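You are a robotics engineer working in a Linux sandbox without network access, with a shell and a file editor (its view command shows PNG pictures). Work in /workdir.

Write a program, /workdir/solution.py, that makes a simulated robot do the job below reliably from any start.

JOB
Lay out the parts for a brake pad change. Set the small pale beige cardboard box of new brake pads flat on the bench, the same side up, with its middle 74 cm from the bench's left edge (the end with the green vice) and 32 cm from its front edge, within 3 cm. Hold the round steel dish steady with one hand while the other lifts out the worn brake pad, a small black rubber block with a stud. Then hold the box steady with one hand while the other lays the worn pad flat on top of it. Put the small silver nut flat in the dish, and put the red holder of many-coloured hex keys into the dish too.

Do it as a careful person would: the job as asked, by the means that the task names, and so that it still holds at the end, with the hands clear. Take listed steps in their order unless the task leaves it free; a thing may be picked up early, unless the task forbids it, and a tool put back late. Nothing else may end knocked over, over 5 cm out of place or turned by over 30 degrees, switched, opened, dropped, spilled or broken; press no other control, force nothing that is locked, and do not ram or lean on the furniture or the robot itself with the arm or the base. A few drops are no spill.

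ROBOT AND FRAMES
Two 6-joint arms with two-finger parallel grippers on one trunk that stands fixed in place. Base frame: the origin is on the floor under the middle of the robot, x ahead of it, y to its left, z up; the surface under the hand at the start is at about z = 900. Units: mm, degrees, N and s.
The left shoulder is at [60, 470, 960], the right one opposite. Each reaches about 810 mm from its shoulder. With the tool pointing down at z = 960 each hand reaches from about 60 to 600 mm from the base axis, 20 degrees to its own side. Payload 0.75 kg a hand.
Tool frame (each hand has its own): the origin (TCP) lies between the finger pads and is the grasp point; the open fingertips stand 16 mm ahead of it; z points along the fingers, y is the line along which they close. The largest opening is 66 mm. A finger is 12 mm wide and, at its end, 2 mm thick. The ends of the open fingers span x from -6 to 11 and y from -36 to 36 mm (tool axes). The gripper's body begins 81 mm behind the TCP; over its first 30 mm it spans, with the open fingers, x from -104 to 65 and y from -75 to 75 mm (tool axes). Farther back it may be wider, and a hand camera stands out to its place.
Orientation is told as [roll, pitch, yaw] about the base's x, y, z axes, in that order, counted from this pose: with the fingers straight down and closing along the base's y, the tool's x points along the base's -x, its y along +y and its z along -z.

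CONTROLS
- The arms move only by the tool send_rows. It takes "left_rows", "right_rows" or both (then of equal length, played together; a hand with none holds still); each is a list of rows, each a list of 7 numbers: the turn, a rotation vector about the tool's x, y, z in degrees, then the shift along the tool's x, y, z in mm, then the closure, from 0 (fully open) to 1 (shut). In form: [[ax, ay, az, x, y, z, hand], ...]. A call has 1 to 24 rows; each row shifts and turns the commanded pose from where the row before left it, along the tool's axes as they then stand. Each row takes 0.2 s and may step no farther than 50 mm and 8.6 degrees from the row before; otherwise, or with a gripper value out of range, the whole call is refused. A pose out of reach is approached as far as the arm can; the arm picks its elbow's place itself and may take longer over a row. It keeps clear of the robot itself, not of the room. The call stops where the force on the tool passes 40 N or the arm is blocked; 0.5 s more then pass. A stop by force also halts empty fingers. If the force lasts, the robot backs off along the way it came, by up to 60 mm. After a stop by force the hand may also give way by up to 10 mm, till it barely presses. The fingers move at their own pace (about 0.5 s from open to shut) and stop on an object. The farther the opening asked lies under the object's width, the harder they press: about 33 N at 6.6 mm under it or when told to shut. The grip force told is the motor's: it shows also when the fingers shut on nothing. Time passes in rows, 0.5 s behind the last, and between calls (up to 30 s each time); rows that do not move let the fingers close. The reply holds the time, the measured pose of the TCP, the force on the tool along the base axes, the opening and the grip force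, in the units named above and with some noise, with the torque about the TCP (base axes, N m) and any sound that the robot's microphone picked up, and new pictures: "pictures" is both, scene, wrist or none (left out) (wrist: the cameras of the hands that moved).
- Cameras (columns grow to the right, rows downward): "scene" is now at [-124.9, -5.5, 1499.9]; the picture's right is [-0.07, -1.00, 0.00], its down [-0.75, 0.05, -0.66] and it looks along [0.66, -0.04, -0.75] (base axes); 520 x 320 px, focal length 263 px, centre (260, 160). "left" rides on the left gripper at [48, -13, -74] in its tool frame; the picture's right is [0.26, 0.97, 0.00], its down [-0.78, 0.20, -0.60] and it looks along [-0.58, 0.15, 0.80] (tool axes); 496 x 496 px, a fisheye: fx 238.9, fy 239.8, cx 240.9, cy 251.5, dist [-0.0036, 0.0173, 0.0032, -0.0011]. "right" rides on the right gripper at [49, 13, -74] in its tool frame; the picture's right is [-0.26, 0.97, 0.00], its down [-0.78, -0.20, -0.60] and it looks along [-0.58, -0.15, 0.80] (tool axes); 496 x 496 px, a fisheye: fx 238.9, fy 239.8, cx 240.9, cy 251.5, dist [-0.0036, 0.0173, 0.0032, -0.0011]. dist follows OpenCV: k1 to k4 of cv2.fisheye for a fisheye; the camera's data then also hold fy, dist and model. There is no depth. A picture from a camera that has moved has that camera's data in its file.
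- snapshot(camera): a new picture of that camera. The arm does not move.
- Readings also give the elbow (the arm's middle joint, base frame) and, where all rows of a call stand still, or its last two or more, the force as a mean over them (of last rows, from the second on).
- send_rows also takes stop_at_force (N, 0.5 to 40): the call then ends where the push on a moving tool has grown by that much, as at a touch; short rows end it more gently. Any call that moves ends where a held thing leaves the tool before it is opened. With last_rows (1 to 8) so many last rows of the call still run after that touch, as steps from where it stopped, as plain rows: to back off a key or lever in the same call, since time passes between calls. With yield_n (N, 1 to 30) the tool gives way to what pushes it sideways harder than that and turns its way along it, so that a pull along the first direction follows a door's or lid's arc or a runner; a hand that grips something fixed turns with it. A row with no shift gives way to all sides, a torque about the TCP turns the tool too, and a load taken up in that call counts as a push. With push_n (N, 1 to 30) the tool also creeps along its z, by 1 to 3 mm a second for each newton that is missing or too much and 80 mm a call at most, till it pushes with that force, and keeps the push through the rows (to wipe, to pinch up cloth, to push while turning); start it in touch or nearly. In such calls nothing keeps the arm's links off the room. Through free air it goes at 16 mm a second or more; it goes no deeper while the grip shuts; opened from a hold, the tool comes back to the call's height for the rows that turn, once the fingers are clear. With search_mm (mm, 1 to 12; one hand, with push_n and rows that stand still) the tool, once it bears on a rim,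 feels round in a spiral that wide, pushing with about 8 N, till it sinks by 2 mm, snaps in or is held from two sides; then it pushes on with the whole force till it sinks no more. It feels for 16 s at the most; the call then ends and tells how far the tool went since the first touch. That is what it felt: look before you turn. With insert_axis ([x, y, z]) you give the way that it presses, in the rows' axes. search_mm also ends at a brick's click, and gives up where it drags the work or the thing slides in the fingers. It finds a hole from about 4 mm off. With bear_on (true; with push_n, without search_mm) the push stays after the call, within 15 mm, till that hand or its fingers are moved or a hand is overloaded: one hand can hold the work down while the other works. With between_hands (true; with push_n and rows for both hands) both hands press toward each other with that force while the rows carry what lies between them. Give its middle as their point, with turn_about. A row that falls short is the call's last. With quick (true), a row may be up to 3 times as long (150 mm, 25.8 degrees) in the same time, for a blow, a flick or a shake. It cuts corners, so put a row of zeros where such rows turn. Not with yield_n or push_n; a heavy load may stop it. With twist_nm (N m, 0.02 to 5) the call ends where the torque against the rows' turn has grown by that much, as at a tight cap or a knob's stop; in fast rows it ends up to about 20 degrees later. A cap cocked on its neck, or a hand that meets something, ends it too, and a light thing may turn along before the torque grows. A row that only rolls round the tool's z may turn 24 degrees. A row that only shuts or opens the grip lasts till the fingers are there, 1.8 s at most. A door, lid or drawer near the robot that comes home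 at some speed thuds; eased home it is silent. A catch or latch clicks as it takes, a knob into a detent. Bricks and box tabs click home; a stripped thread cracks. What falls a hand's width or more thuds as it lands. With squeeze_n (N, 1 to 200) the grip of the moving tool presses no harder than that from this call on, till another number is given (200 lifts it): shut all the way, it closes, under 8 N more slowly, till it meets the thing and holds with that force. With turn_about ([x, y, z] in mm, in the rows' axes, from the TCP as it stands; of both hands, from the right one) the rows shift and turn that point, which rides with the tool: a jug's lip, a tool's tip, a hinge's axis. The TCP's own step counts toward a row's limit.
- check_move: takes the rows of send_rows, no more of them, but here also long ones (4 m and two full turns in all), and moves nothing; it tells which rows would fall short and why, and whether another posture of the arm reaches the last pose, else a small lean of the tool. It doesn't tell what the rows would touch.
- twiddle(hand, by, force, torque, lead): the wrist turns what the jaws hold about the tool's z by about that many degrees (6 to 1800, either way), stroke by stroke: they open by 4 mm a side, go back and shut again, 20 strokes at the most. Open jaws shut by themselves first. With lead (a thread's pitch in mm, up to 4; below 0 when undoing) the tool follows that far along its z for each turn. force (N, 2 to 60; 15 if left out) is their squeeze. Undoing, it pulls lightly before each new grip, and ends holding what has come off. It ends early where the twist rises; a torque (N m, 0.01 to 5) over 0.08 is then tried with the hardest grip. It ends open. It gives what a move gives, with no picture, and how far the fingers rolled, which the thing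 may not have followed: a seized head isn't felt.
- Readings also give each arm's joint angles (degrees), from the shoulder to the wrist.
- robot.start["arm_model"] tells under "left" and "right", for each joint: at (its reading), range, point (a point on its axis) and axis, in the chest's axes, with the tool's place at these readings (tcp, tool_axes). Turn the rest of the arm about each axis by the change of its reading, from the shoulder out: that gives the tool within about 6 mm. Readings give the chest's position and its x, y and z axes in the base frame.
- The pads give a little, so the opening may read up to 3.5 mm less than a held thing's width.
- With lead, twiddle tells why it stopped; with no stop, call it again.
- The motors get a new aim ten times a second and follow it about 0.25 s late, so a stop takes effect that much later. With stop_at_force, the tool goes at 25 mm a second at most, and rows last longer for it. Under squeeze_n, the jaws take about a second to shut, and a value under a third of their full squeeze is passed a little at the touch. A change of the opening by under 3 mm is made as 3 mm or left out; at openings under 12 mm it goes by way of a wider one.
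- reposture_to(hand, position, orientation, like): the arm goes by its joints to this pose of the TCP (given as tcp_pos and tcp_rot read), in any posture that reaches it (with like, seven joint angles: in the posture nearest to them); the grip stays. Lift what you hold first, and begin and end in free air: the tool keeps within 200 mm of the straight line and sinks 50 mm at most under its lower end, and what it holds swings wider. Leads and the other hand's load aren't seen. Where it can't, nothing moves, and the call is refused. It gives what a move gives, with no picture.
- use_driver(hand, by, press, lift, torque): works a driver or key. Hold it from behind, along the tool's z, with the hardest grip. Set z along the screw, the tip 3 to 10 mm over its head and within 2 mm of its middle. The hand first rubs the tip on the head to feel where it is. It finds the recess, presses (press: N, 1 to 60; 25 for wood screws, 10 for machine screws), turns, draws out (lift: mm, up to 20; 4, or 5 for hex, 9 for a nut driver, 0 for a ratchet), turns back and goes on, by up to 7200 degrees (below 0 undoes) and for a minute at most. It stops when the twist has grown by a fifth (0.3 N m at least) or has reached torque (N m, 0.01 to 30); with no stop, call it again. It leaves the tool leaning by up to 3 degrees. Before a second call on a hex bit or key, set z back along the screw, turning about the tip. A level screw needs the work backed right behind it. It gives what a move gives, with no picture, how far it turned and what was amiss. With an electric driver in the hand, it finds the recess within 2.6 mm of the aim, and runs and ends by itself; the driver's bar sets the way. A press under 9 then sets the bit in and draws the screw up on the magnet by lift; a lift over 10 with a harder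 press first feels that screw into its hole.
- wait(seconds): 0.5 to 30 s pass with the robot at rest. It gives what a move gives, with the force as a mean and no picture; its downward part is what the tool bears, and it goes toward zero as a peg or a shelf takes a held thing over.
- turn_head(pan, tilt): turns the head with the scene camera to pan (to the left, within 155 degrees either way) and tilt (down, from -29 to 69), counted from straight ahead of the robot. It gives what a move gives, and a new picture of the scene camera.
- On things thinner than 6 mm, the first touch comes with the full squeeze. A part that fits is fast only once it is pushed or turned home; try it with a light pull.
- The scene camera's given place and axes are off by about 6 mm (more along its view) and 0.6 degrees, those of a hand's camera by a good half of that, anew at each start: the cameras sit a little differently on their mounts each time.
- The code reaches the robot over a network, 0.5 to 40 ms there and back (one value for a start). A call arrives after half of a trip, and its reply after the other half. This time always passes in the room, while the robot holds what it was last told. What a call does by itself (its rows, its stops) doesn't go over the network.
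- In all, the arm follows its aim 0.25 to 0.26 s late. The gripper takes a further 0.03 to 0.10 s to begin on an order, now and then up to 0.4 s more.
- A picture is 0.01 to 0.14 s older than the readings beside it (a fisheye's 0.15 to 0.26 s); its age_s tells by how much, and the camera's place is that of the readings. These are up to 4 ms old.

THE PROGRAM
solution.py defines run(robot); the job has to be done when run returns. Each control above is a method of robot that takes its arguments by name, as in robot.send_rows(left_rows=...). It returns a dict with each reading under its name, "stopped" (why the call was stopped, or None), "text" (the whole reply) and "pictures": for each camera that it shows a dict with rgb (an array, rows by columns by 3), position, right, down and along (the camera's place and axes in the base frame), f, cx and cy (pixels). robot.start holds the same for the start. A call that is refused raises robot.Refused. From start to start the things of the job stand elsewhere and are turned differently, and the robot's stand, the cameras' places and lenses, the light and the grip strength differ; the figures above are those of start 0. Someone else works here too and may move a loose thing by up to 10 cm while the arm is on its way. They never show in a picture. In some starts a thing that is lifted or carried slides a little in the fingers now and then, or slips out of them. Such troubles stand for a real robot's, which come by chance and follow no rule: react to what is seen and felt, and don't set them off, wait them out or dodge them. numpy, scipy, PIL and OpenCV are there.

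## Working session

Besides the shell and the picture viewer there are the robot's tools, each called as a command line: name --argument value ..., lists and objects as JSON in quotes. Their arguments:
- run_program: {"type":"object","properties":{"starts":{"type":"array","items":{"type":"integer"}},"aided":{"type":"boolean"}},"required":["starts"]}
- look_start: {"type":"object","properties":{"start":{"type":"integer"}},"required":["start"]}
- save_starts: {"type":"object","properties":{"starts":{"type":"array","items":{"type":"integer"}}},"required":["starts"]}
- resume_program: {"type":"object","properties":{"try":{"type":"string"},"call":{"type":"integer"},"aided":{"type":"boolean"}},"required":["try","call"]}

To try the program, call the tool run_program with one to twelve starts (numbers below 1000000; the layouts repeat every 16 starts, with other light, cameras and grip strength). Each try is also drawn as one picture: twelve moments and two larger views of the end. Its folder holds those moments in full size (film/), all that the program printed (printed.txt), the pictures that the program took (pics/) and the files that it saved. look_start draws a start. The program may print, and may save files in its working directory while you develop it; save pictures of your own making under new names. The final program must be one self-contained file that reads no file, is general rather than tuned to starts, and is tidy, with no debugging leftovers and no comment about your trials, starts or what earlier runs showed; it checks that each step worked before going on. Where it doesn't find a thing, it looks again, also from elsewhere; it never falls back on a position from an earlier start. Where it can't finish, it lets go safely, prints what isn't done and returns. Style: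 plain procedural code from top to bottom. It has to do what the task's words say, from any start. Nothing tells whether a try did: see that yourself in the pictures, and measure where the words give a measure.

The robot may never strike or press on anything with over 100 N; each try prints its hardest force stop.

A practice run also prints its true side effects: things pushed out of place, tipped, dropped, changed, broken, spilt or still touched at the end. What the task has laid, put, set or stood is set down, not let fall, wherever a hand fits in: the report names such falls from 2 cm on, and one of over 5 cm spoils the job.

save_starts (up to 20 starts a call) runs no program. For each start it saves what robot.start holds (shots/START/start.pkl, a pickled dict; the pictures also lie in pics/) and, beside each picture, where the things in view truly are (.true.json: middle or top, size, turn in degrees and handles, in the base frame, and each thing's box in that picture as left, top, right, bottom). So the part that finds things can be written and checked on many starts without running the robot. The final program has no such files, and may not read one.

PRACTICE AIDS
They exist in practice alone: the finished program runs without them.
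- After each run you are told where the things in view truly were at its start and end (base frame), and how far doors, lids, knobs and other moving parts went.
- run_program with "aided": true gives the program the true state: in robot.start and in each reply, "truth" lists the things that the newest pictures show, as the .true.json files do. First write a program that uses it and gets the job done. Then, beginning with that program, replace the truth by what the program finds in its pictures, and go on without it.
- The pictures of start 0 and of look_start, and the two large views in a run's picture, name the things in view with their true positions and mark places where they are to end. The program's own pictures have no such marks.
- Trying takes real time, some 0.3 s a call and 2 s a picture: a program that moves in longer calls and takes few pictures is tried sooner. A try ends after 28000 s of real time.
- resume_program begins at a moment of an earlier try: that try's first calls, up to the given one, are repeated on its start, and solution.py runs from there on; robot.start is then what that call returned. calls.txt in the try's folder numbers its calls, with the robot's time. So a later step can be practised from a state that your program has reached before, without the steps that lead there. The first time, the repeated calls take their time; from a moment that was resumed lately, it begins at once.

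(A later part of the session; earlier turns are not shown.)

run_program --starts '[2,5,7,8,9,10,12,13,14,15,20,27]' --aided true

```text
start 2: the program ran to its end; ended at 130 s after 95 calls; force stops 0; side effects: none; picture: runs/008_start2/film.png
truly, at the start (base frame, mm): brake pad box middle [416.0, 183.0, 916.0], turned -90.0 degrees; service bench top top [680.0, -100.0, 900.0], turned -90.0 degrees; steel parts dish middle [420.0, -20.0, 921.0], turned -90.0 degrees; worn brake block middle [430.0, -20.0, 919.0], turned -90.0 degrees; nut middle [318.0, 112.0, 904.0], turned -26.0 degrees; hex key set middle [502.0, -174.0, 914.0], turned 36.0 degrees
truly, at the end (base frame, mm): brake pad box middle [416.0, 183.0, 916.0], turned -90.0 degrees; service bench top top [680.0, -100.0, 900.0], turned -90.0 degrees; steel parts dish middle [420.0, -20.0, 921.0], turned -90.0 degrees; worn brake block middle [430.0, -20.0, 919.0], turned -90.0 degrees; nut middle [318.0, 112.0, 904.0], turned -26.0 degrees; hex key set middle [502.0, -174.0, 914.0], turned 36.0 degrees; sponge middle [350.0, -500.0, 916.0]; bolt middle [350.0, -600.0, 909.0], turned -90.0 degrees; small sprocket middle [580.0, 430.0, 901.0], turned -90.0 degrees; inflator chuck middle [577.0, -386.0, 911.0], turned 90.0 degrees; axle nut spanner middle [573.0, -514.0, 903.0], turned -28.0 degrees; gauge zero key middle [675.0, -427.0, 1087.0], slid to -0.0 (shut 0.0, open 2.0); large sprocket middle [600.0, 540.0, 901.0], turned -90.0 degrees; gauge feeler middle [738.0, -427.0, 1101.0], slid to 0.4 (shut -4.0, open 4.0)
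truly, parts that move: gauge zero key slides from 0 (shut) to 2 (open) mm: -0 at the start, -0 to -0 on the way, -0 at the end; vice jaw slides from 0 (shut) to 70 (open) mm: 44 at the start, 44 to 44 on the way, 44 at the end; cleaner time dial turns from -50 (shut) to 50 (open) degrees: -50 at the start, -50 to -50 on the way, -50 at the end; cleaner lid turns from 0 (shut) to 100 (open) degrees: -0 at the start, -0 to -0 on the way, -0 at the end; cleaner start key slides from 0 (shut) to 2 (open) mm: -0 at the start, -0 to -0 on the way, -0 at the end; inflator start key slides from 0 (shut) to 2 (open) mm: -0 at the start, -0 to -0 on the way, -0 at the end; inflator plus key slides from 0 (shut) to 2 (open) mm: -0 at the start, -0 to -0 on the way, -0 at the end; inflator minus key slides from 0 (shut) to 2 (open) mm: -0 at the start, -0 to -0 on the way, -0 at the end
worn brake block right 537 [-13.    8.5  -3.3] [0.7 1.6 1.1] [ 0.   0.1 -2.8] [-1.6  1.6  3. ] [-0.6  0.5  3.7] 0.2
worn brake block right 522 [ 0.6 -2.2 -0.1] [ 0.  -1.3 -5.3] [-1.4  0.1 -0.7] [-0.1  1.   1.8] [1.2 1.3 2.3] 0.6
up right 550 [1.8 0.3 4. ] [ 0.3 -0.4 -1.4] [ 0.6 -0.5 -2.1] [-0.2  0.5 -0.9] 0.4
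hex key set right 522 [-0.9  0.9  0.6] [ 0.6 -1.  -0.4] [0.3 0.4 1.8] [1.2 0.7 1.3] [ 1.1  0.3 -0.6] 0.2
hex key set right 504 [-0.1  1.5  3.5] [-1.3  0.8 -3.1] [-0.4 -1.3 -0.8] [0.6 0.6 1.9] [0.6 1.9 2.1] 0.5
up right 537 [-1.4 -1.  -4.7] [ 1.6 -0.5  6.8] [-0.3  0.2 -1.2] [-0.   0.5 -0.7] 0.3
brake pad box left 462 [ 1.4 -4.6 -2.8] [-1.4 -0.7 -4.8] [-1.3 -0.5 -3.1] [ 1.3 -1.   1.2] [-0.2 -0.1 -0.1] 0.2
brake pad box left 443 [-0.1 -0.   1.5] [-1.  -0.9 -0.5] [ 0.6 -1.2  2.8] [ 1.2  0.  -0.2] [ 0.7  0.6 -1.4] 0.4
up left 477 [3.2 1.1 0.4] [-2.   0.4  1.5] [-1.9 -0.1 -0. ] [ 0.1  0.5 -1.9] [-0.2 -1.   1.1] 0.4
nut left 428 [-2.9 -2.3  3.2] [-0.2 -0.3 -0.7] 0.5
nut left 409 [ 1.1 -0.8 -1.7] [ 1.4  0.8 -0.4] [ 2.2 -1.4  3.9] [-0.  -0.2  1.4] [-1.4  0.4 -0.2] 0.3
up left 445 [-2.4  2.3  0.4] [0.8 0.6 5.7] [-0.3  0.5 -3. ] [-0.6 -0.2 -1.5] [ 1.3 -0.2  0.4] 0.3
steel parts dish left 500 [ 3.7  0.1 -0. ] [ 1.9 -0.3 -0.9] [ 0.7 -0.8 -1. ] [ 0.4 -0.5 -1.2] [-0.7  0.5 -1.7] 0.2
steel parts dish left 482 [-0.4 -1.1  1.4] [-1.3 -0.4 -1.1] [-1.  -1.1  0.9] [0.5 0.3 0.2] 0.2
up left 515 [-0.9  3.5  1.9] [1.  0.2 6.9] [ 0.4 -0.3 -2.6] [-0.3 -0.4  0.8] 0.6

start 5: the program ran to its end; ended at 119 s after 85 calls; force stops 0; side effects: none; picture: runs/008_start5/film.png
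truly, at the start (base frame, mm): brake pad box middle [470.0, 136.0, 916.0], turned -90.0 degrees; service bench top top [680.0, -100.0, 900.0], turned -90.0 degrees; steel parts dish middle [420.0, -20.0, 921.0], turned -90.0 degrees; worn brake block middle [430.0, -20.0, 919.0], turned -90.0 degrees; nut middle [274.0, 102.0, 904.0], turned 11.0 degrees; hex key set middle [496.0, -220.0, 914.0], turned -78.0 degrees
truly, at the end (base frame, mm): brake pad box middle [470.0, 136.0, 916.0], turned -90.0 degrees; service bench top top [680.0, -100.0, 900.0], turned -90.0 degrees; steel parts dish middle [420.0, -20.0, 921.0], turned -90.0 degrees; worn brake block middle [430.0, -20.0, 919.0], turned -90.0 degrees; hex key set middle [496.0, -220.0, 914.0], turned -78.0 degrees; sponge middle [350.0, -500.0, 916.0]; bolt middle [350.0, -600.0, 909.0], turned -90.0 degrees; small sprocket middle [580.0, 430.0, 901.0], turned -90.0 degrees; inflator chuck middle [577.0, -385.0, 911.0], turned 90.0 degrees; axle nut spanner middle [573.0, -514.0, 903.0], turned -28.0 degrees; gauge zero key middle [675.0, -427.0, 1087.0], slid to -0.0 (shut 0.0, open 2.0); large sprocket middle [600.0, 540.0, 901.0], turned -90.0 degrees; gauge feeler middle [738.0, -427.0, 1101.0], slid to 0.4 (shut -4.0, open 4.0)
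truly, parts that move: vice jaw slides from 0 (shut) to 70 (open) mm: 44 at the start, 44 to 44 on the way, 44 at the end; gauge zero key slides from 0 (shut) to 2 (open) mm: -0 at the start, -0 to -0 on the way, -0 at the end; cleaner time dial turns from -50 (shut) to 50 (open) degrees: -50 at the start, -50 to -50 on the way, -50 at the end; cleaner lid turns from 0 (shut) to 100 (open) degrees: -0 at the start, -0 to -0 on the way, -0 at the end; cleaner start key slides from 0 (shut) to 2 (open) mm: -0 at the start, -0 to -0 on the way, -0 at the end; inflator start key slides from 0 (shut) to 2 (open) mm: -0 at the start, -0 to -0 on the way, -0 at the end; inflator plus key slides from 0 (shut) to 2 (open) mm: -0 at the start, -0 to -0 on the way, -0 at the end; spare drill battery release button slides from 0 (shut) to 3 (open) mm: -0 at the start, -0 to -0 on the way, -0 at the end
worn brake block right 537 [-1.9  2.9 -3.3] [1.6 0.9 0.6] [-0.8 -0.1 -1.6] [-2.5  0.9 -1.3] [-0.6 -0.2 -0.6] 0.3
worn brake block right 522 [ 0.9  0.  -1.6] [ 1.  -0.2 -3.7] [-0.8 -0.9 -1.9] [0.4 0.6 4. ] [2.3 1.6 6.3] 0.8
up right 550 [-1.5 -0.4  2.7] [ 0.8 -0.1  3.1] [ 0.6  0.4 -1.9] [ 0.1  0.9 -4. ] [ 0.1  0.2 -0.7] 0.3
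hex key set right 543 [ 0.4 -0.4  2.9] [1.2 0.1 1.1] [ 0.1  0.6 -1.6] [1.3 0.4 3.9] [-1.2 -0.8 -0.7] 0.1
hex key set right 527 [ 2.8  1.7 -0.3] [-1.2  0.9 -2.3] [-2.2  0.7 -0.9] [0.8 0.3 1.4] [0.  0.5 1.5] 0.3
up right 558 [-1.  -1.9 -3.6] [0.1 0.6 1. ] 0.2
brake pad box left 523 [-0.5  4.4  0. ] [ 0.7 -1.8 -1. ] [-4.4 -5.1 -5.4] [-2.5 -2.4 -1.7] [ 0.7 -0.4  2. ] 0.4
brake pad box left 507 [0.9 0.4 2.1] [-0.7 -0.2 -1.9] [ 0.6 -0.8  0.4] 0.2
up left 537 [ 1.6  1.3 -3.3] [ 0.2 -0.   1.3] [-0.3  0.1  2.4] [-0.1 -0.  -0.7] 0.2
nut left 415 [0.5 2.2 7.5] [-0.7  0.6  1.1] [ 0.9  1.1 -2.2] [-1.1 -0.5 -0.8] [ 1.8  0.8 -0.3] 0.3
nut left 395 [-0.7 -1.9  2.5] [-0.5 -0.4 -1.1] [-0.4  1.3 -2.3] [ 1.  -0.6  0. ] 0.6
up left 432 [-0.8  0.7  1. ] [-0.5 -0.4 -0.5] 0.2
steel parts dish left 500 [-0.2 -0.1 -1.7] [ 0.2 -0.7  0.9] 0.4
steel parts dish left 482 [-0.6  1.6 -0.7] [-1.1  0.8 -2.4] [-0.1 -0.1 -0.9] 0.1
up left 515 [ 0.   1.1 -1.5] [-0.1 -1.3  3.8] [-0.2  0.5  0.5] 0.2

start 7: the program ran to its end; ended at 106 s after 75 calls; force stops 0; side effects: none; picture: runs/008_start7/film.png
truly, at the start (base frame, mm): brake pad box middle [418.0, 176.0, 916.0], turned -90.0 degrees; service bench top top [680.0, -100.0, 900.0], turned -90.0 degrees; steel parts dish middle [420.0, -20.0, 921.0], turned -90.0 degrees; worn brake block middle [430.0, -20.0, 919.0], turned -90.0 degrees; nut middle [368.0, 80.0, 904.0], turned 116.0 degrees; hex key set middle [511.0, -218.0, 914.0], turned 58.0 degrees
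truly, at the end (base frame, mm): brake pad box middle [418.0, 176.0, 916.0], turned -90.0 degrees; service bench top top [680.0, -100.0, 900.0], turned -90.0 degrees; steel parts dish middle [420.0, -20.0, 921.0], turned -90.0 degrees; worn brake block middle [430.0, -20.0, 919.0], turned -90.0 degrees; nut middle [368.0, 80.0, 904.0], turned 116.0 degrees; hex key set middle [511.0, -218.0, 914.0], turned 58.0 degrees; sponge middle [350.0, -500.0, 916.0]; bolt middle [350.0, -600.0, 909.0], turned -90.0 degrees; small sprocket middle [580.0, 430.0, 901.0], turned -90.0 degrees; axle nut spanner middle [573.0, -514.0, 903.0], turned -28.0 degrees; inflator chuck middle [577.0, -385.0, 911.0], turned 90.0 degrees; gauge zero key middle [675.0, -427.0, 1087.0], slid to -0.0 (shut 0.0, open 2.0); large sprocket middle [600.0, 540.0, 901.0], turned -90.0 degrees; gauge feeler middle [738.0, -427.0, 1101.0], slid to 0.4 (shut -4.0, open 4.0)
truly, parts that move: vice jaw slides from 0 (shut) to 70 (open) mm: 44 at the start, 44 to 44 on the way, 44 at the end; cleaner time dial turns from -50 (shut) to 50 (open) degrees: -50 at the start, -50 to -50 on the way, -50 at the end; cleaner lid turns from 0 (shut) to 100 (open) degrees: -0 at the start, -0 to -0 on the way, -0 at the end; cleaner start key slides from 0 (shut) to 2 (open) mm: -0 at the start, -0 to -0 on the way, -0 at the end; gauge zero key slides from 0 (shut) to 2 (open) mm: -0 at the start, -0 to -0 on the way, -0 at the end; inflator start key slides from 0 (shut) to 2 (open) mm: -0 at the start, -0 to -0 on the way, -0 at the end; inflator plus key slides from 0 (shut) to 2 (open) mm: -0 at the start, -0 to -0 on the way, -0 at the end; inflator minus key slides from 0 (shut) to 2 (open) mm: -0 at the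 start, -0 to -0 on the way, -0 at the end
worn brake block right 537 [-10.    7.9  -0.6] [ 1.  -0.1  0.7] [ 1.1 -0.3  0.9] [-0.3  0.1 -0.4] 0.3
worn brake block right 522 [-0.8  1.5 -0.6] [-0.2  0.1 -3. ] [ 1.5 -0.   0.4] [-0.4 -0.3 -1.6] [-0.4 -0.3 -0.3] 0.1
up right 550 [-0.9 -0.5 -2.2] [0.2 0.5 1.4] [0.3 0.1 0.6] 0.2
hex key set right 517 [-0.4 -1.4  0.7] [ 1.4 -1.2  0.9] [ 0.9  0.5 -1. ] [-0.5  2.2  1.1] [0.8 0.  1.2] 0.3
hex key set right 500 [-1.2 -0.3  0.8] [-1.3 -0.3 -2.6] [-0.3 -0.5 -0. ] 0.3
up right 532 [-0.  -0.  -0.1] 0.3
brake pad box left 466 [-2.7  3.7 -2.8] [-0.5 -0.1  0.4] 0.2
brake pad box left 447 [ 1.2 -0.8  1.3] [-6.3 -5.  -2.9] [-2.3 -0.9 -2.7] [ 1.   0.5 -2.1] [-0.  -1.2 -1.1] 0.2
up left 481 [-0.6 -0.9  1.1] [ 0.9 -0.1  1.4] [1.2 1.3 0.5] [0.7 0.4 0.5] 0.3
nut left 476 [-1.  -0.3  1.3] [-1.7 -1.8 -1. ] [ 1.2 -1.4  1.1] [-0.7 -0.4  0.7] 0.3
nut left 459 [ 0.2 -0.1  0.2] 0.1
up left 491 [0.7 0.8 1.2] [0.4 0.3 1.5] [-0.4  0.5 -1.3] [-0.1 -0.3 -0.8] 0.3
steel parts dish left 500 [-0.9  1.1 -4.1] [-0.1 -1.6 -1. ] [ 1.1 -0.3  0.5] [0.7 0.6 0.7] 0.4
steel parts dish left 482 [ 0.7 -1.1  3.5] [-0.3 -0.   0.1] 0.0
up left 515 [-0.5 -0.8 -0.5] 0.2

start 8: the program ran to its end; ended at 115 s after 82 calls; force stops 0; side effects: none; picture: runs/008_start8/film.png
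truly, at the start (base frame, mm): brake pad box middle [482.0, 218.0, 916.0], turned -90.0 degrees; service bench top top [680.0, -200.0, 900.0], turned -90.0 degrees; steel parts dish middle [420.0, -120.0, 921.0], turned -90.0 degrees; worn brake block middle [430.0, -120.0, 919.0], turned -90.0 degrees; nut middle [382.0, 19.0, 904.0], turned 32.0 degrees; hex key set middle [543.0, -199.0, 914.0], turned -99.0 degrees
truly, at the end (base frame, mm): brake pad box middle [482.0, 218.0, 916.0], turned -90.0 degrees; service bench top top [680.0, -200.0, 900.0], turned -90.0 degrees; steel parts dish middle [420.0, -120.0, 921.0], turned -90.0 degrees; worn brake block middle [430.0, -120.0, 919.0], turned -90.0 degrees; nut middle [382.0, 19.0, 904.0], turned 32.0 degrees; hex key set middle [543.0, -199.0, 914.0], turned -99.0 degrees; sponge middle [350.0, -600.0, 916.0]; bolt middle [350.0, -700.0, 909.0], turned -90.0 degrees; inflator chuck middle [577.0, -485.0, 911.0], turned 90.0 degrees; large sprocket middle [600.0, 440.0, 901.0], turned -90.0 degrees; gauge zero key middle [675.0, -527.0, 1087.0], slid to -0.0 (shut 0.0, open 2.0); small sprocket middle [580.0, 330.0, 901.0], turned -90.0 degrees; axle nut spanner middle [573.0, -614.0, 903.0], turned -28.0 degrees; inflator hose middle [655.0, -385.0, 907.0]
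truly, parts that move: vice jaw slides from 0 (shut) to 70 (open) mm: 44 at the start, 44 to 44 on the way, 44 at the end; vice handle turns from 0 (shut) to 6300 (open) degrees: 3960 at the start, 3960 to 3960 on the way, 3960 at the end; cleaner time dial turns from -50 (shut) to 50 (open) degrees: -50 at the start, -50 to -50 on the way, -50 at the end; cleaner lid turns from 0 (shut) to 100 (open) degrees: -0 at the start, -0 to -0 on the way, -0 at the end; cleaner start key slides from 0 (shut) to 2 (open) mm: -0 at the start, -0 to -0 on the way, -0 at the end; inflator plus key slides from 0 (shut) to 2 (open) mm: -0 at the start, -0 to -0 on the way, -0 at the end; inflator minus key slides from 0 (shut) to 2 (open) mm: -0 at the start, -0 to -0 on the way, -0 at the end; inflator start key slides from 0 (shut) to 2 (open) mm: -0 at the start, -0 to -0 on the way, -0 at the end
worn brake block right 484 [-5.9  5.7  3.3] [ 0.4 -1.6 -3.3] [ 0.7 -1.  -2.5] [ 0.5 -0.1 -0.3] 0.4
worn brake block right 467 [0.4 0.7 2.6] [0.1 0.7 0. ] 0.2
up right 499 [-1.4  0.   0.8] [0.8 0.1 1.1] [ 0.3 -0.3 -0.9] 0.6
hex key set right 568 [ 1.5  0.4 -2.6] [ 0.7 -0.7 -4. ] [-0.3  1.3 -2. ] [-0.3  1.   0.4] 0.4
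hex key set right 552 [-0.  -1.8  1.2] [-0.2 -1.5 -0.5] [ 0.1  0.8 -2. ] [-0.2 -0.7  1.6] [-0.9 -0.6  3.2] 0.2
up right 582 [-1.   1.1  0.4] [0.8 0.8 0.9] [-0.5 -0.   2.1] [0.3 0.3 0.2] 0.3
brake pad box left 503 [-0.2  3.5 -2.6] [-0.4 -1.2  0.5] [-1.9 -7.   1. ] [-0.9 -2.2 -0.7] [ 0.2 -1.3 -0.8] 0.0
brake pad box left 486 [ 0.   0.5 -1.6] [ 0.1  0.3 -0.9] 0.1
up left 517 [ 0.5 -0.2 -7.2] [-1.2 -1.1  0.8] [2.4 1.5 1.7] [-1.8 -1.2 -3.5] [0.4 1.1 1.3] 0.4
nut left 527 [-1.3  0.7  4.8] [-1.4 -2.9 -1.1] [-0.6 -1.5  2.2] [-0.2 -1.   0.8] [1.7 1.3 0.6] 0.1
nut left 512 [2.2 1.6 0.3] [ 0.2 -0.8 -0.8] 0.3
up left 541 [-2.2 -1.6 -1.2] [ 2.  -0.4  1.9] [ 0.2 -0.6 -0.3] 0.4
steel parts dish left 575 [0.8 1.7 0.1] [-0.5 -1.2  0. ] [ 0.1 -0.3 -1.3] [ 0.  -0.2 -1.1] 0.3
steel parts dish left 560 [-0.1  1.3  0.5] [-0.2  0.5  0.3] 0.1
up left 588 [-1.8  1.1 -0.4] [-0.4 -1.6  0.7] [ 1.5 -0.9  3.6] [ 0.7  0.3 -3.8] [-0.6  0.7 -4.6] 0.8

start 9: the program ran to its end; ended at 108 s after 76 calls; force stops 0; side effects: none; picture: runs/008_start9/film.png
truly, at the start (base frame, mm): brake pad box middle [411.0, 129.0, 916.0], turned -90.0 degrees; service bench top top [680.0, -100.0, 900.0], turned -90.0 degrees; steel parts dish middle [420.0, -20.0, 921.0], turned -90.0 degrees; worn brake block middle [430.0, -20.0, 919.0], turned -90.0 degrees; nut middle [337.0, 190.0, 904.0], turned -145.0 degrees; hex key set middle [501.0, -251.0, 914.0], turned 131.0 degrees; sponge middle [350.0, -500.0, 916.0]
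truly, at the end (base frame, mm): brake pad box middle [411.0, 129.0, 916.0], turned -90.0 degrees; service bench top top [680.0, -100.0, 900.0], turned -90.0 degrees; steel parts dish middle [420.0, -20.0, 921.0], turned -90.0 degrees; worn brake block middle [430.0, -20.0, 919.0], turned -90.0 degrees; hex key set middle [501.0, -251.0, 914.0], turned 131.0 degrees; sponge middle [350.0, -500.0, 916.0]; bolt middle [350.0, -600.0, 909.0], turned -90.0 degrees; small sprocket middle [580.0, 430.0, 901.0], turned -90.0 degrees; inflator chuck middle [577.0, -386.0, 911.0], turned 90.0 degrees; axle nut spanner middle [573.0, -514.0, 903.0], turned -28.0 degrees; gauge zero key middle [675.0, -427.0, 1087.0], slid to -0.0 (shut 0.0, open 2.0); large sprocket middle [600.0, 540.0, 901.0], turned -90.0 degrees; gauge feeler middle [738.0, -427.0, 1101.0], slid to 0.4 (shut -4.0, open 4.0)
truly, parts that move: gauge zero key slides from 0 (shut) to 2 (open) mm: -0 at the start, -0 to -0 on the way, -0 at the end; vice jaw slides from 0 (shut) to 70 (open) mm: 44 at the start, 44 to 44 on the way, 44 at the end; cleaner time dial turns from -50 (shut) to 50 (open) degrees: -50 at the start, -50 to -50 on the way, -50 at the end; cleaner lid turns from 0 (shut) to 100 (open) degrees: -0 at the start, -0 to -0 on the way, -0 at the end; cleaner start key slides from 0 (shut) to 2 (open) mm: -0 at the start, -0 to -0 on the way, -0 at the end; inflator minus key slides from 0 (shut) to 2 (open) mm: -0 at the start, -0 to -0 on the way, -0 at the end; inflator start key slides from 0 (shut) to 2 (open) mm: -0 at the start, -0 to -0 on the way, -0 at the end; inflator plus key slides from 0 (shut) to 2 (open) mm: -0 at the start, -0 to -0 on the way, -0 at the end
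worn brake block right 537 [-9.4  8.3  1.6] [ 1.3 -0.5 -1.1] [-0.2 -0.9 -4.4] [-0.3 -1.1 -2.3] [ 0.5  0.3 -0.5] 0.3
worn brake block right 522 [-0.7  0.4  3.8] [-1.2  0.9  0.2] [-0.8  0.6 -0.5] 0.1
up right 550 [-0.7 -1.2  0.6] [ 0.4 -0.   2.8] [1.1 0.6 0.9] [-0.2  0.2 -1.6] [-0.4  0.4 -0.2] 0.3
hex key set right 538 [ 1.4  2.6 -2.8] [ 0.4 -0.9  0.1] 0.4
hex key set right 521 [ 1.8 -0.5  1.4] [ 0.2 -1.1 -2.9] [-0.7  1.7  1. ] [ 0.4 -2.4  1.8] [-0.6 -0.2  1.3] 0.2
up right 552 [-1.4  1.1 -3.9] [-0.2  0.4  0.7] 0.2
brake pad box left 482 [ 1.6 -0.6 -2.9] [-6.3 -5.8 -2.4] [-1.1 -2.5 -1.9] [ 0.6  0.3 -1.3] [ 0.1  0.1 -0.2] 0.7
brake pad box left 464 [0.7 0.3 3.6] [-1.2 -0.1 -2.5] [-0.7 -0.5 -0.4] 0.5
up left 497 [-2.2  0.9 -1. ] [ 1.2 -0.4  1.4] [ 1.6 -0.6  1.4] [ 0.1 -0.2 -1.6] [-0.9  0.1 -0.4] 0.1
nut left 389 [-0.2  0.7  3.7] [-1.  -0.5 -0.5] [ 0.6  0.6 -0.3] 0.1
nut left 367 [ 1.3 -1.4  3.2] [ 0.5 -0.1 -0.8] 0.1
up left 407 [-0.4  0.4  1. ] 0.2
steel parts dish left 500 [ 0.9 -0.6 -0.5] 0.2
steel parts dish left 482 [ 0.1 -0.3  2.1] [-0.3  0.1 -0.7] 0.2
up left 515 [-0.8  0.2 -9.2] [-0.3 -0.6 -1.5] [-0.9  0.6 -0.6] [-0.3 -1.2  1. ] [-0.5 -1.1  1.1] 0.1

start 10: the program ran to its end; ended at 115 s after 82 calls; force stops 0; side effects: none; picture: runs/008_start10/film.png
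truly, at the start (base frame, mm): brake pad box middle [400.0, 173.0, 916.0], turned -90.0 degrees; service bench top top [680.0, -100.0, 900.0], turned -90.0 degrees; steel parts dish middle [420.0, -20.0, 921.0], turned -90.0 degrees; worn brake block middle [430.0, -20.0, 919.0], turned -90.0 degrees; nut middle [458.0, 145.0, 904.0], turned -141.0 degrees; hex key set middle [508.0, -210.0, 914.0], turned 99.0 degrees; small sprocket middle [580.0, 430.0, 901.0], turned -90.0 degrees
truly, at the end (base frame, mm): brake pad box middle [400.0, 173.0, 916.0], turned -90.0 degrees; service bench top top [680.0, -100.0, 900.0], turned -90.0 degrees; steel parts dish middle [420.0, -20.0, 921.0], turned -90.0 degrees; worn brake block middle [430.0, -20.0, 919.0], turned -90.0 degrees; nut middle [459.0, 77.0, 904.0], turned -147.0 degrees; hex key set middle [508.0, -210.0, 914.0], turned 99.0 degrees; sponge middle [350.0, -500.0, 916.0]; bolt middle [350.0, -600.0, 909.0], turned -90.0 degrees; small sprocket middle [580.0, 430.0, 901.0], turned -90.0 degrees; inflator chuck middle [577.0, -385.0, 911.0], turned 90.0 degrees; axle nut spanner middle [573.0, -514.0, 903.0], turned -28.0 degrees; gauge zero key middle [675.0, -427.0, 1087.0], slid to -0.0 (shut 0.0, open 2.0); large sprocket middle [600.0, 540.0, 901.0], turned -90.0 degrees; gauge feeler middle [738.0, -427.0, 1101.0], slid to 0.4 (shut -4.0, open 4.0)
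truly, parts that move: gauge zero key slides from 0 (shut) to 2 (open) mm: -0 at the start, -0 to -0 on the way, -0 at the end; vice jaw slides from 0 (shut) to 70 (open) mm: 44 at the start, 44 to 44 on the way, 44 at the end; cleaner time dial turns from -50 (shut) to 50 (open) degrees: -50 at the start, -50 to -50 on the way, -50 at the end; cleaner lid turns from 0 (shut) to 100 (open) degrees: -0 at the start, -0 to -0 on the way, -0 at the end; cleaner start key slides from 0 (shut) to 2 (open) mm: -0 at the start, -0 to -0 on the way, -0 at the end; inflator plus key slides from 0 (shut) to 2 (open) mm: -0 at the start, -0 to -0 on the way, -0 at the end; inflator minus key slides from 0 (shut) to 2 (open) mm: -0 at the start, -0 to -0 on the way, -0 at the end; inflator start key slides from 0 (shut) to 2 (open) mm: -0 at the start, -0 to -0 on the way, -0 at the end
worn brake block right 537 [-5.   7.5 -1.2] [-0.6 -0.6 -3.1] [-0.5 -0.4 -3. ] [-0.9 -1.1  0.1] [ 1.5 -0.4 -0.1] 0.3
worn brake block right 522 [1.9 0.6 1.8] [ 0.1  0.4 -0.6] 0.2
up right 550 [-0.1  0.   2.6] [-0.6 -0.8 -0.7] [ 0.2 -0.8 -4. ] [-0.3 -0.1 -2.8] [ 0.7 -0.6  1.6] 0.1
hex key set right 554 [-1.  -0.5 -4. ] [ 0.6 -2.   0.8] [-0.7  1.7  1.1] [-0.4  1.7  2.2] [ 0.3 -0.3 -0. ] 0.2
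hex key set right 537 [-1.  -1.1 -0.1] [-1.  -1.4 -2.5] [0.8 0.5 0.3] 0.1
up right 567 [-2.2  0.4 -7. ] [ 0.5 -0.3  2.5] [ 1.5 -1.8  1.2] [ 0.6 -0.8 -0.8] [-0.5  0.3 -0.2] 0.3
brake pad box left 453 [-2.7  3.1 -2.3] [-0.3 -0.2  0.6] 0.4
brake pad box left 435 [-1.7 -0.4  3.2] [-2.5 -3.7 -0.8] [-0.9 -1.2 -1.6] [-0.9  1.  -1. ] [ 1.3 -1.6  1.5] 0.4
up left 469 [ 0.4 -0.6 -8.2] [1.2 1.2 0.4] [0.8 0.7 0.8] [-1.2 -0.1 -1.8] [ 0.2  1.7 -1.8] 0.7
nut left 491 [-0.1  0.1 -0.6] 0.1
nut left 474 [-1.   0.7  0.4] [ 0.4 -0.7 -1.1] [-1.2 -1.3  0.3] [-0.2 -0.8  0.6] 0.3
up left 506 [1.  1.7 3.3] [0.7 0.2 2.3] [-0.4 -0.1 -1.4] [-0.9 -0.7 -2.5] [-0.   0.1 -1.6] 0.2
steel parts dish left 500 [0.5 0.4 0.7] 0.3
steel parts dish left 482 [-1.7 -0.7 -0.7] [ 0.9 -0.8  0.3] [ 0.6  0.1 -0.8] 0.4
up left 515 [ 0.2  0.5 -1.3] [-1.2 -1.2 -1.3] [ 0.1 -0.2  1.9] [-0.   0.9  0.2] 0.3

start 12: the program ran to its end; ended at 106 s after 75 calls; force stops 0; side effects: none; picture: runs/008_start12/film.png
truly, at the start (base frame, mm): brake pad box middle [424.0, 170.0, 916.0], turned -90.0 degrees; service bench top top [680.0, -100.0, 900.0], turned -90.0 degrees; steel parts dish middle [420.0, -20.0, 921.0], turned -90.0 degrees; worn brake block middle [430.0, -20.0, 919.0], turned -90.0 degrees; nut middle [487.0, 228.0, 904.0], turned 117.0 degrees; hex key set middle [502.0, -175.0, 914.0], turned -116.0 degrees
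truly, at the end (base frame, mm): brake pad box middle [424.0, 170.0, 916.0], turned -90.0 degrees; service bench top top [680.0, -100.0, 900.0], turned -90.0 degrees; steel parts dish middle [420.0, -20.0, 921.0], turned -90.0 degrees; worn brake block middle [430.0, -20.0, 919.0], turned -90.0 degrees; hex key set middle [502.0, -175.0, 914.0], turned -116.0 degrees; sponge middle [350.0, -500.0, 916.0]; bolt middle [350.0, -600.0, 909.0], turned -90.0 degrees; small sprocket middle [580.0, 430.0, 901.0], turned -90.0 degrees; inflator chuck middle [577.0, -386.0, 911.0], turned 90.0 degrees; axle nut spanner middle [573.0, -514.0, 903.0], turned -28.0 degrees; gauge zero key middle [675.0, -427.0, 1087.0], slid to -0.0 (shut 0.0, open 2.0); large sprocket middle [600.0, 540.0, 901.0], turned -90.0 degrees; gauge feeler middle [738.0, -427.0, 1101.0], slid to 0.4 (shut -4.0, open 4.0)
truly, parts that move: vice jaw slides from 0 (shut) to 70 (open) mm: 44 at the start, 44 to 44 on the way, 44 at the end; gauge zero key slides from 0 (shut) to 2 (open) mm: -0 at the start, -0 to -0 on the way, -0 at the end; cleaner start key slides from 0 (shut) to 2 (open) mm: -0 at the start, -0 to -0 on the way, -0 at the end; cleaner time dial turns from -50 (shut) to 50 (open) degrees: -50 at the start, -50 to -50 on the way, -50 at the end; cleaner lid turns from 0 (shut) to 100 (open) degrees: -0 at the start, -0 to -0 on the way, -0 at the end; inflator minus key slides from 0 (shut) to 2 (open) mm: -0 at the start, -0 to -0 on the way, -0 at the end; inflator start key slides from 0 (shut) to 2 (open) mm: -0 at the start, -0 to -0 on the way, -0 at the end; inflator plus key slides from 0 (shut) to 2 (open) mm: -0 at the start, -0 to -0 on the way, -0 at the end
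worn brake block right 537 [-4.5 12.   1.7] [ 0.1 -0.7 -1.9] [-0.9 -2.1 -0.3] [-0.3  0.5  0.9] 0.5
worn brake block right 522 [-1.7  1.4  0.5] [-1.8  0.7  0.9] [1.3 1.  4.2] [ 1.   0.1 -0.4] 0.0
up right 550 [ 0.8 -1.6  0.6] [ 1.2 -1.4 -1.5] [-0.4  1.3 -0.7] [ 2.4 -1.4 -0.5] [ 0.8 -0.2  0.9] 0.2
hex key set right 531 [-2.   0.  -4.3] [-0.9 -0.7 -2.5] [ 0.5 -0.   1.7] [3.7 0.8 1.8] [-0.9  2.6  0.7] 0.6
hex key set right 514 [-2.3  1.4  2. ] [ 0.7  0.4 -2.6] [-1.3 -0.5 -2.5] [-1.   0.  -0.2] 0.4
up right 546 [ 1.8 -0.5 -1.5] [ 1.6 -1.   2.1] [0.7 0.1 2.4] [-1.4 -0.7 -3.2] [-2.2 -1.1 -1.7] 0.6
brake pad box left 473 [-0.9  0.5 -1. ] [-6.1 -6.3 -0.2] [-0.6 -2.2  0.6] [-1.2  0.1 -2.8] [1.7 0.4 1.1] 0.3
brake pad box left 455 [0.4 0.3 0.6] 0.3
up left 488 [-0.1  0.1 -4.1] [1.  0.3 1.5] [ 0.6 -0.7  0.7] [1.4 1.  0.1] [-0.5  0.1 -0.6] 0.1
nut left 471 [-1.5 -0.9 -2.2] [-0.1  0.2 -0.4] 0.4
nut left 453 [-0.5  0.3 -0.8] 0.1
up left 486 [-1.9 -1.4  2.1] [ 0.4 -0.6 -0.6] 0.2
steel parts dish left 500 [0.4 0.  0.8] 0.4
steel parts dish left 482 [-1.3 -1.1  1.3] [ 0.1  0.4 -2. ] [0.5 0.8 0.1] 0.4
up left 515 [-0.2 -0.5 -0.2] 0.4

start 13: the program ran to its end; ended at 112 s after 78 calls; force stops 0; side effects: none; picture: runs/008_start13/film.png
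truly, at the start (base frame, mm): brake pad box middle [432.0, 218.0, 916.0], turned -90.0 degrees; service bench top top [680.0, -100.0, 900.0], turned -90.0 degrees; steel parts dish middle [420.0, -20.0, 921.0], turned -90.0 degrees; worn brake block middle [430.0, -20.0, 919.0], turned -90.0 degrees; nut middle [394.0, 80.0, 904.0], turned -114.0 degrees; hex key set middle [510.0, -130.0, 914.0], turned 0.0 degrees
truly, at the end (base frame, mm): brake pad box middle [432.0, 218.0, 916.0], turned -90.0 degrees; service bench top top [680.0, -100.0, 900.0], turned -90.0 degrees; steel parts dish middle [420.0, -20.0, 921.0], turned -90.0 degrees; worn brake block middle [430.0, -20.0, 919.0], turned -90.0 degrees; nut middle [394.0, 80.0, 904.0], turned -114.0 degrees; hex key set middle [510.0, -130.0, 914.0], turned 0.0 degrees; sponge middle [350.0, -500.0, 916.0]; bolt middle [350.0, -600.0, 909.0], turned -90.0 degrees; small sprocket middle [580.0, 430.0, 901.0], turned -90.0 degrees; inflator chuck middle [577.0, -386.0, 911.0], turned 90.0 degrees; axle nut spanner middle [573.0, -514.0, 903.0], turned -28.0 degrees; gauge zero key middle [675.0, -427.0, 1087.0], slid to -0.0 (shut 0.0, open 2.0); large sprocket middle [600.0, 540.0, 901.0], turned -90.0 degrees; gauge feeler middle [738.0, -427.0, 1101.0], slid to 0.4 (shut -4.0, open 4.0)
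truly, parts that move: vice jaw slides from 0 (shut) to 70 (open) mm: 44 at the start, 44 to 44 on the way, 44 at the end; gauge zero key slides from 0 (shut) to 2 (open) mm: -0 at the start, -0 to -0 on the way, -0 at the end; cleaner start key slides from 0 (shut) to 2 (open) mm: -0 at the start, -0 to -0 on the way, -0 at the end; cleaner time dial turns from -50 (shut) to 50 (open) degrees: -50 at the start, -50 to -50 on the way, -50 at the end; cleaner lid turns from 0 (shut) to 100 (open) degrees: -0 at the start, -0 to -0 on the way, -0 at the end; inflator minus key slides from 0 (shut) to 2 (open) mm: -0 at the start, -0 to -0 on the way, -0 at the end; inflator start key slides from 0 (shut) to 2 (open) mm: -0 at the start, -0 to -0 on the way, -0 at the end; inflator plus key slides from 0 (shut) to 2 (open) mm: -0 at the start, -0 to -0 on the way, -0 at the end
worn brake block right 537 [-11.    7.6  -1.1] [ 0.1  0.1 -2.8] [-0.4  0.1 -3. ] [-0.7 -0.7 -2.4] [-2.8  2.   2. ] 0.5
worn brake block right 522 [ 0.3 -1.9 -0. ] [ 0.7 -0.3 -1.5] [-0.7  1.2  1.5] [-0.8  0.1 -1. ] [ 0.9  1.2 -0. ] 0.5
up right 550 [ 1.   0.  -3.5] [ 0.7 -0.5  2.8] [1.7 0.1 0.5] [0.9 0.1 3.2] [-0.7  0.7  3.9] 0.5
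hex key set right 565 [0.4 1.1 0.1] 0.4
hex key set right 549 [ 0.5  0.3 -2. ] [ 0.  -1.  -1.7] [1.5 1.8 0.5] [-0.7 -1.5 -2.3] [-1.8 -0.6 -1.5] 0.7
up right 578 [ 0.4 -1.2  0.2] [ 0.2  1.1 -0.3] 0.3
brake pad box left 462 [-2.5  3.6 -0.4] [ 0.3  0.8 -1.2] [ 0.8 -1.6 -0.3] [-4.2 -4.9 -5. ] [-2.4 -1.7 -1.5] 0.5
brake pad box left 443 [ 1.5 -2.1 -3.1] [-0.5 -0.5 -2.6] [1.  0.3 1.2] [-1.   0.7  0.4] [-0.6  0.6  0.7] 0.1
up left 477 [-0.3 -0.   1.9] [ 0.6 -0.   4.1] [ 0.1  0.4 -0.5] 0.4
nut left 491 [0.7 0.5 2.6] [0.6 0.2 2.5] [-1.9  3.  -4.4] [ 1.1 -2.6 -0.1] [ 1.1 -1.4 -0.3] 0.1
nut left 474 [-0.4 -0.3 -2.2] [-1.1  1.4 -1.5] [-0.3  0.8 -0.4] 0.3
up left 506 [ 0.6 -0.9 -2.8] [-0.1 -0.  -0.7] 0.1
steel parts dish left 500 [-0.1  0.8  0.4] 0.3
steel parts dish left 482 [ 0.2 -0.3 -1.1] 0.3
up left 515 [-3.6  0.9  3.5] [2.2 1.  3.9] [ 0.2  0.7 -0.9] 0.4

start 14: the program ran to its end; ended at 124 s after 86 calls; force stops 0; side effects: none; picture: runs/008_start14/film.png
truly, at the start (base frame, mm): brake pad box middle [480.0, 192.0, 916.0], turned -90.0 degrees; service bench top top [680.0, -50.0, 900.0], turned -90.0 degrees; steel parts dish middle [420.0, 30.0, 921.0], turned -90.0 degrees; worn brake block middle [430.0, 30.0, 919.0], turned -90.0 degrees; nut middle [429.0, 144.0, 904.0], turned -39.0 degrees; hex key set middle [510.0, -80.0, 914.0], turned 0.0 degrees
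truly, at the end (base frame, mm): brake pad box middle [480.0, 192.0, 916.0], turned -90.0 degrees; service bench top top [680.0, -50.0, 900.0], turned -90.0 degrees; steel parts dish middle [420.0, 30.0, 921.0], turned -90.0 degrees; worn brake block middle [430.0, 30.0, 919.0], turned -90.0 degrees; nut middle [429.0, 144.0, 904.0], turned -39.0 degrees; hex key set middle [510.0, -80.0, 914.0], turned 0.0 degrees; sponge middle [350.0, -450.0, 916.0]; bolt middle [350.0, -550.0, 909.0], turned -90.0 degrees; axle nut spanner middle [573.0, -464.0, 903.0], turned -28.0 degrees; small sprocket middle [580.0, 480.0, 901.0], turned -90.0 degrees; inflator chuck middle [577.0, -336.0, 911.0], turned 90.0 degrees; gauge zero key middle [675.0, -377.0, 1087.0], slid to -0.0 (shut 0.0, open 2.0); large sprocket middle [600.0, 590.0, 901.0], turned -90.0 degrees; chain guard plate middle [570.0, -691.0, 906.0], turned -90.0 degrees; gauge feeler middle [738.0, -377.0, 1101.0], slid to 0.4 (shut -4.0, open 4.0)
truly, parts that move: vice jaw slides from 0 (shut) to 70 (open) mm: 44 at the start, 44 to 44 on the way, 44 at the end; gauge zero key slides from 0 (shut) to 2 (open) mm: -0 at the start, -0 to -0 on the way, -0 at the end; cleaner time dial turns from -50 (shut) to 50 (open) degrees: -50 at the start, -50 to -50 on the way, -50 at the end; cleaner start key slides from 0 (shut) to 2 (open) mm: -0 at the start, -0 to -0 on the way, -0 at the end; inflator plus key slides from 0 (shut) to 2 (open) mm: -0 at the start, -0 to -0 on the way, -0 at the end; inflator minus key slides from 0 (shut) to 2 (open) mm: -0 at the start, -0 to -0 on the way, -0 at the end; inflator start key slides from 0 (shut) to 2 (open) mm: -0 at the start, -0 to -0 on the way, -0 at the end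; spare drill battery release button slides from 0 (shut) to 3 (open) mm: -0 at the start, -0 to -0 on the way, -0 at the end
worn brake block right 568 [-12.1   7.2  -0.7] [1.7 1.4 1.6] [-0.4 -1.4 -6.5] [-0.8 -1.5 -3.1] [-0.5  1.   2. ] 0.5
worn brake block right 554 [-3.4  0.1  2.9] [ 0.6 -0.1 -1.2] [ 1.9  0.9 -1. ] [-0.7  1.7 -0.6] [-0.7  0.2  1.1] 0.3
up right 581 [ 0.6  0.6 -3. ] [-0.2 -1.6 -0.1] [ 0.2 -0.5  0.9] 0.1
hex key set right 596 [-1.4  2.4  0.2] [0.5 0.4 0.5] 0.5
hex key set right 581 [1.5 1.  0.4] [ 0.6  0.4 -1.3] [-3.3 -1.2 -1.6] [1.3 0.4 8.1] [ 1.   1.8 -5.8] 0.2
up right 609 [-3.9 -2.6  0.1] [-3.1 -3.8 -6.5] [-3.9 -4.   7.6] [-3.1 -3.8  2.7] [-3.5 -2.6 -1.7] 0.2
brake pad box left 509 [ 1.9  1.9 -2.4] [ 2.6 -0.7 -1.7] [ 1.  -1.5 -2.7] [-1.4 -0.6 -2. ] [-1.1 -0.6  0. ] 0.3
brake pad box left 493 [-1.2 -0.5 -0.8] [-0.3  0.5 -1.4] [ 1.   0.1 -1. ] [-1.8  0.7 -0.7] [-1.8 -0.5  1.6] 0.4
up left 524 [ 1.  -0.2  2.7] [1.2 0.4 1. ] [1.7 0.6 1.2] [ 1.   0.2 -2.5] [ 0.6 -0.6 -1. ] 0.3
nut left 472 [-1.9  0.8  1.8] [-2.   0.9 -4.5] [-2.5 -3.7 -0.3] [-2.1 -2.7  5.5] [-0.2 -0.7 -2. ] 0.4
nut left 455 [ 0.1 -0.7  0.6] 0.1
up left 488 [-0.7 -0.7  0.8] [-1.  -0.7  0.9] [-0.1  0.4  0.1] 0.3
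steel parts dish left 466 [ 1.5  1.4 -0.9] [-0.7 -0.7 -2.6] [-0.6 -0.9 -0. ] 0.1
steel parts dish left 447 [0.8 0.1 3.3] [ 0.6  0.2 -0.7] 0.4
up left 482 [-0.2  1.8 -0.3] [ 1.4 -1.   1.8] [-0.1 -1.4  0.9] [-0.7  2.2 -3.9] [ 0.4 -0.   1.6] 0.2

start 15: the program ran to its end; ended at 112 s after 80 calls; force stops 0; side effects: none; picture: runs/008_start15/film.png
truly, at the start (base frame, mm): brake pad box middle [380.0, 213.0, 916.0], turned -90.0 degrees; service bench top top [680.0, -100.0, 900.0], turned -90.0 degrees; steel parts dish middle [420.0, -20.0, 921.0], turned -90.0 degrees; worn brake block middle [430.0, -20.0, 919.0], turned -90.0 degrees; nut middle [512.0, 148.0, 904.0], turned 107.0 degrees; hex key set middle [510.0, -130.0, 914.0], turned 0.0 degrees
truly, at the end (base frame, mm): brake pad box middle [380.0, 213.0, 916.0], turned -90.0 degrees; service bench top top [680.0, -100.0, 900.0], turned -90.0 degrees; steel parts dish middle [420.0, -20.0, 921.0], turned -90.0 degrees; worn brake block middle [430.0, -20.0, 919.0], turned -90.0 degrees; hex key set middle [510.0, -130.0, 914.0], turned 0.0 degrees; sponge middle [350.0, -500.0, 916.0]; bolt middle [350.0, -600.0, 909.0], turned -90.0 degrees; small sprocket middle [580.0, 430.0, 901.0], turned -90.0 degrees; inflator chuck middle [577.0, -385.0, 911.0], turned 90.0 degrees; axle nut spanner middle [573.0, -514.0, 903.0], turned -28.0 degrees; gauge zero key middle [675.0, -427.0, 1087.0], slid to -0.0 (shut 0.0, open 2.0); large sprocket middle [600.0, 540.0, 901.0], turned -90.0 degrees; bearing block middle [690.0, 540.0, 928.0], turned -90.0 degrees; gauge feeler middle [738.0, -427.0, 1101.0], slid to 0.4 (shut -4.0, open 4.0)
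truly, parts that move: gauge zero key slides from 0 (shut) to 2 (open) mm: -0 at the start, -0 to -0 on the way, -0 at the end; vice jaw slides from 0 (shut) to 70 (open) mm: 44 at the start, 44 to 44 on the way, 44 at the end; cleaner time dial turns from -50 (shut) to 50 (open) degrees: -50 at the start, -50 to -50 on the way, -50 at the end; cleaner lid turns from 0 (shut) to 100 (open) degrees: -0 at the start, -0 to -0 on the way, -0 at the end; cleaner start key slides from 0 (shut) to 2 (open) mm: -0 at the start, -0 to -0 on the way, -0 at the end; inflator plus key slides from 0 (shut) to 2 (open) mm: -0 at the start, -0 to -0 on the way, -0 at the end; inflator minus key slides from 0 (shut) to 2 (open) mm: -0 at the start, -0 to -0 on the way, -0 at the end; inflator start key slides from 0 (shut) to 2 (open) mm: -0 at the start, -0 to -0 on the way, -0 at the end
worn brake block right 537 [-9.  13.2  0.8] [ 1.6  0.5 -2.9] [-0.3  0.7 -0.1] 0.3
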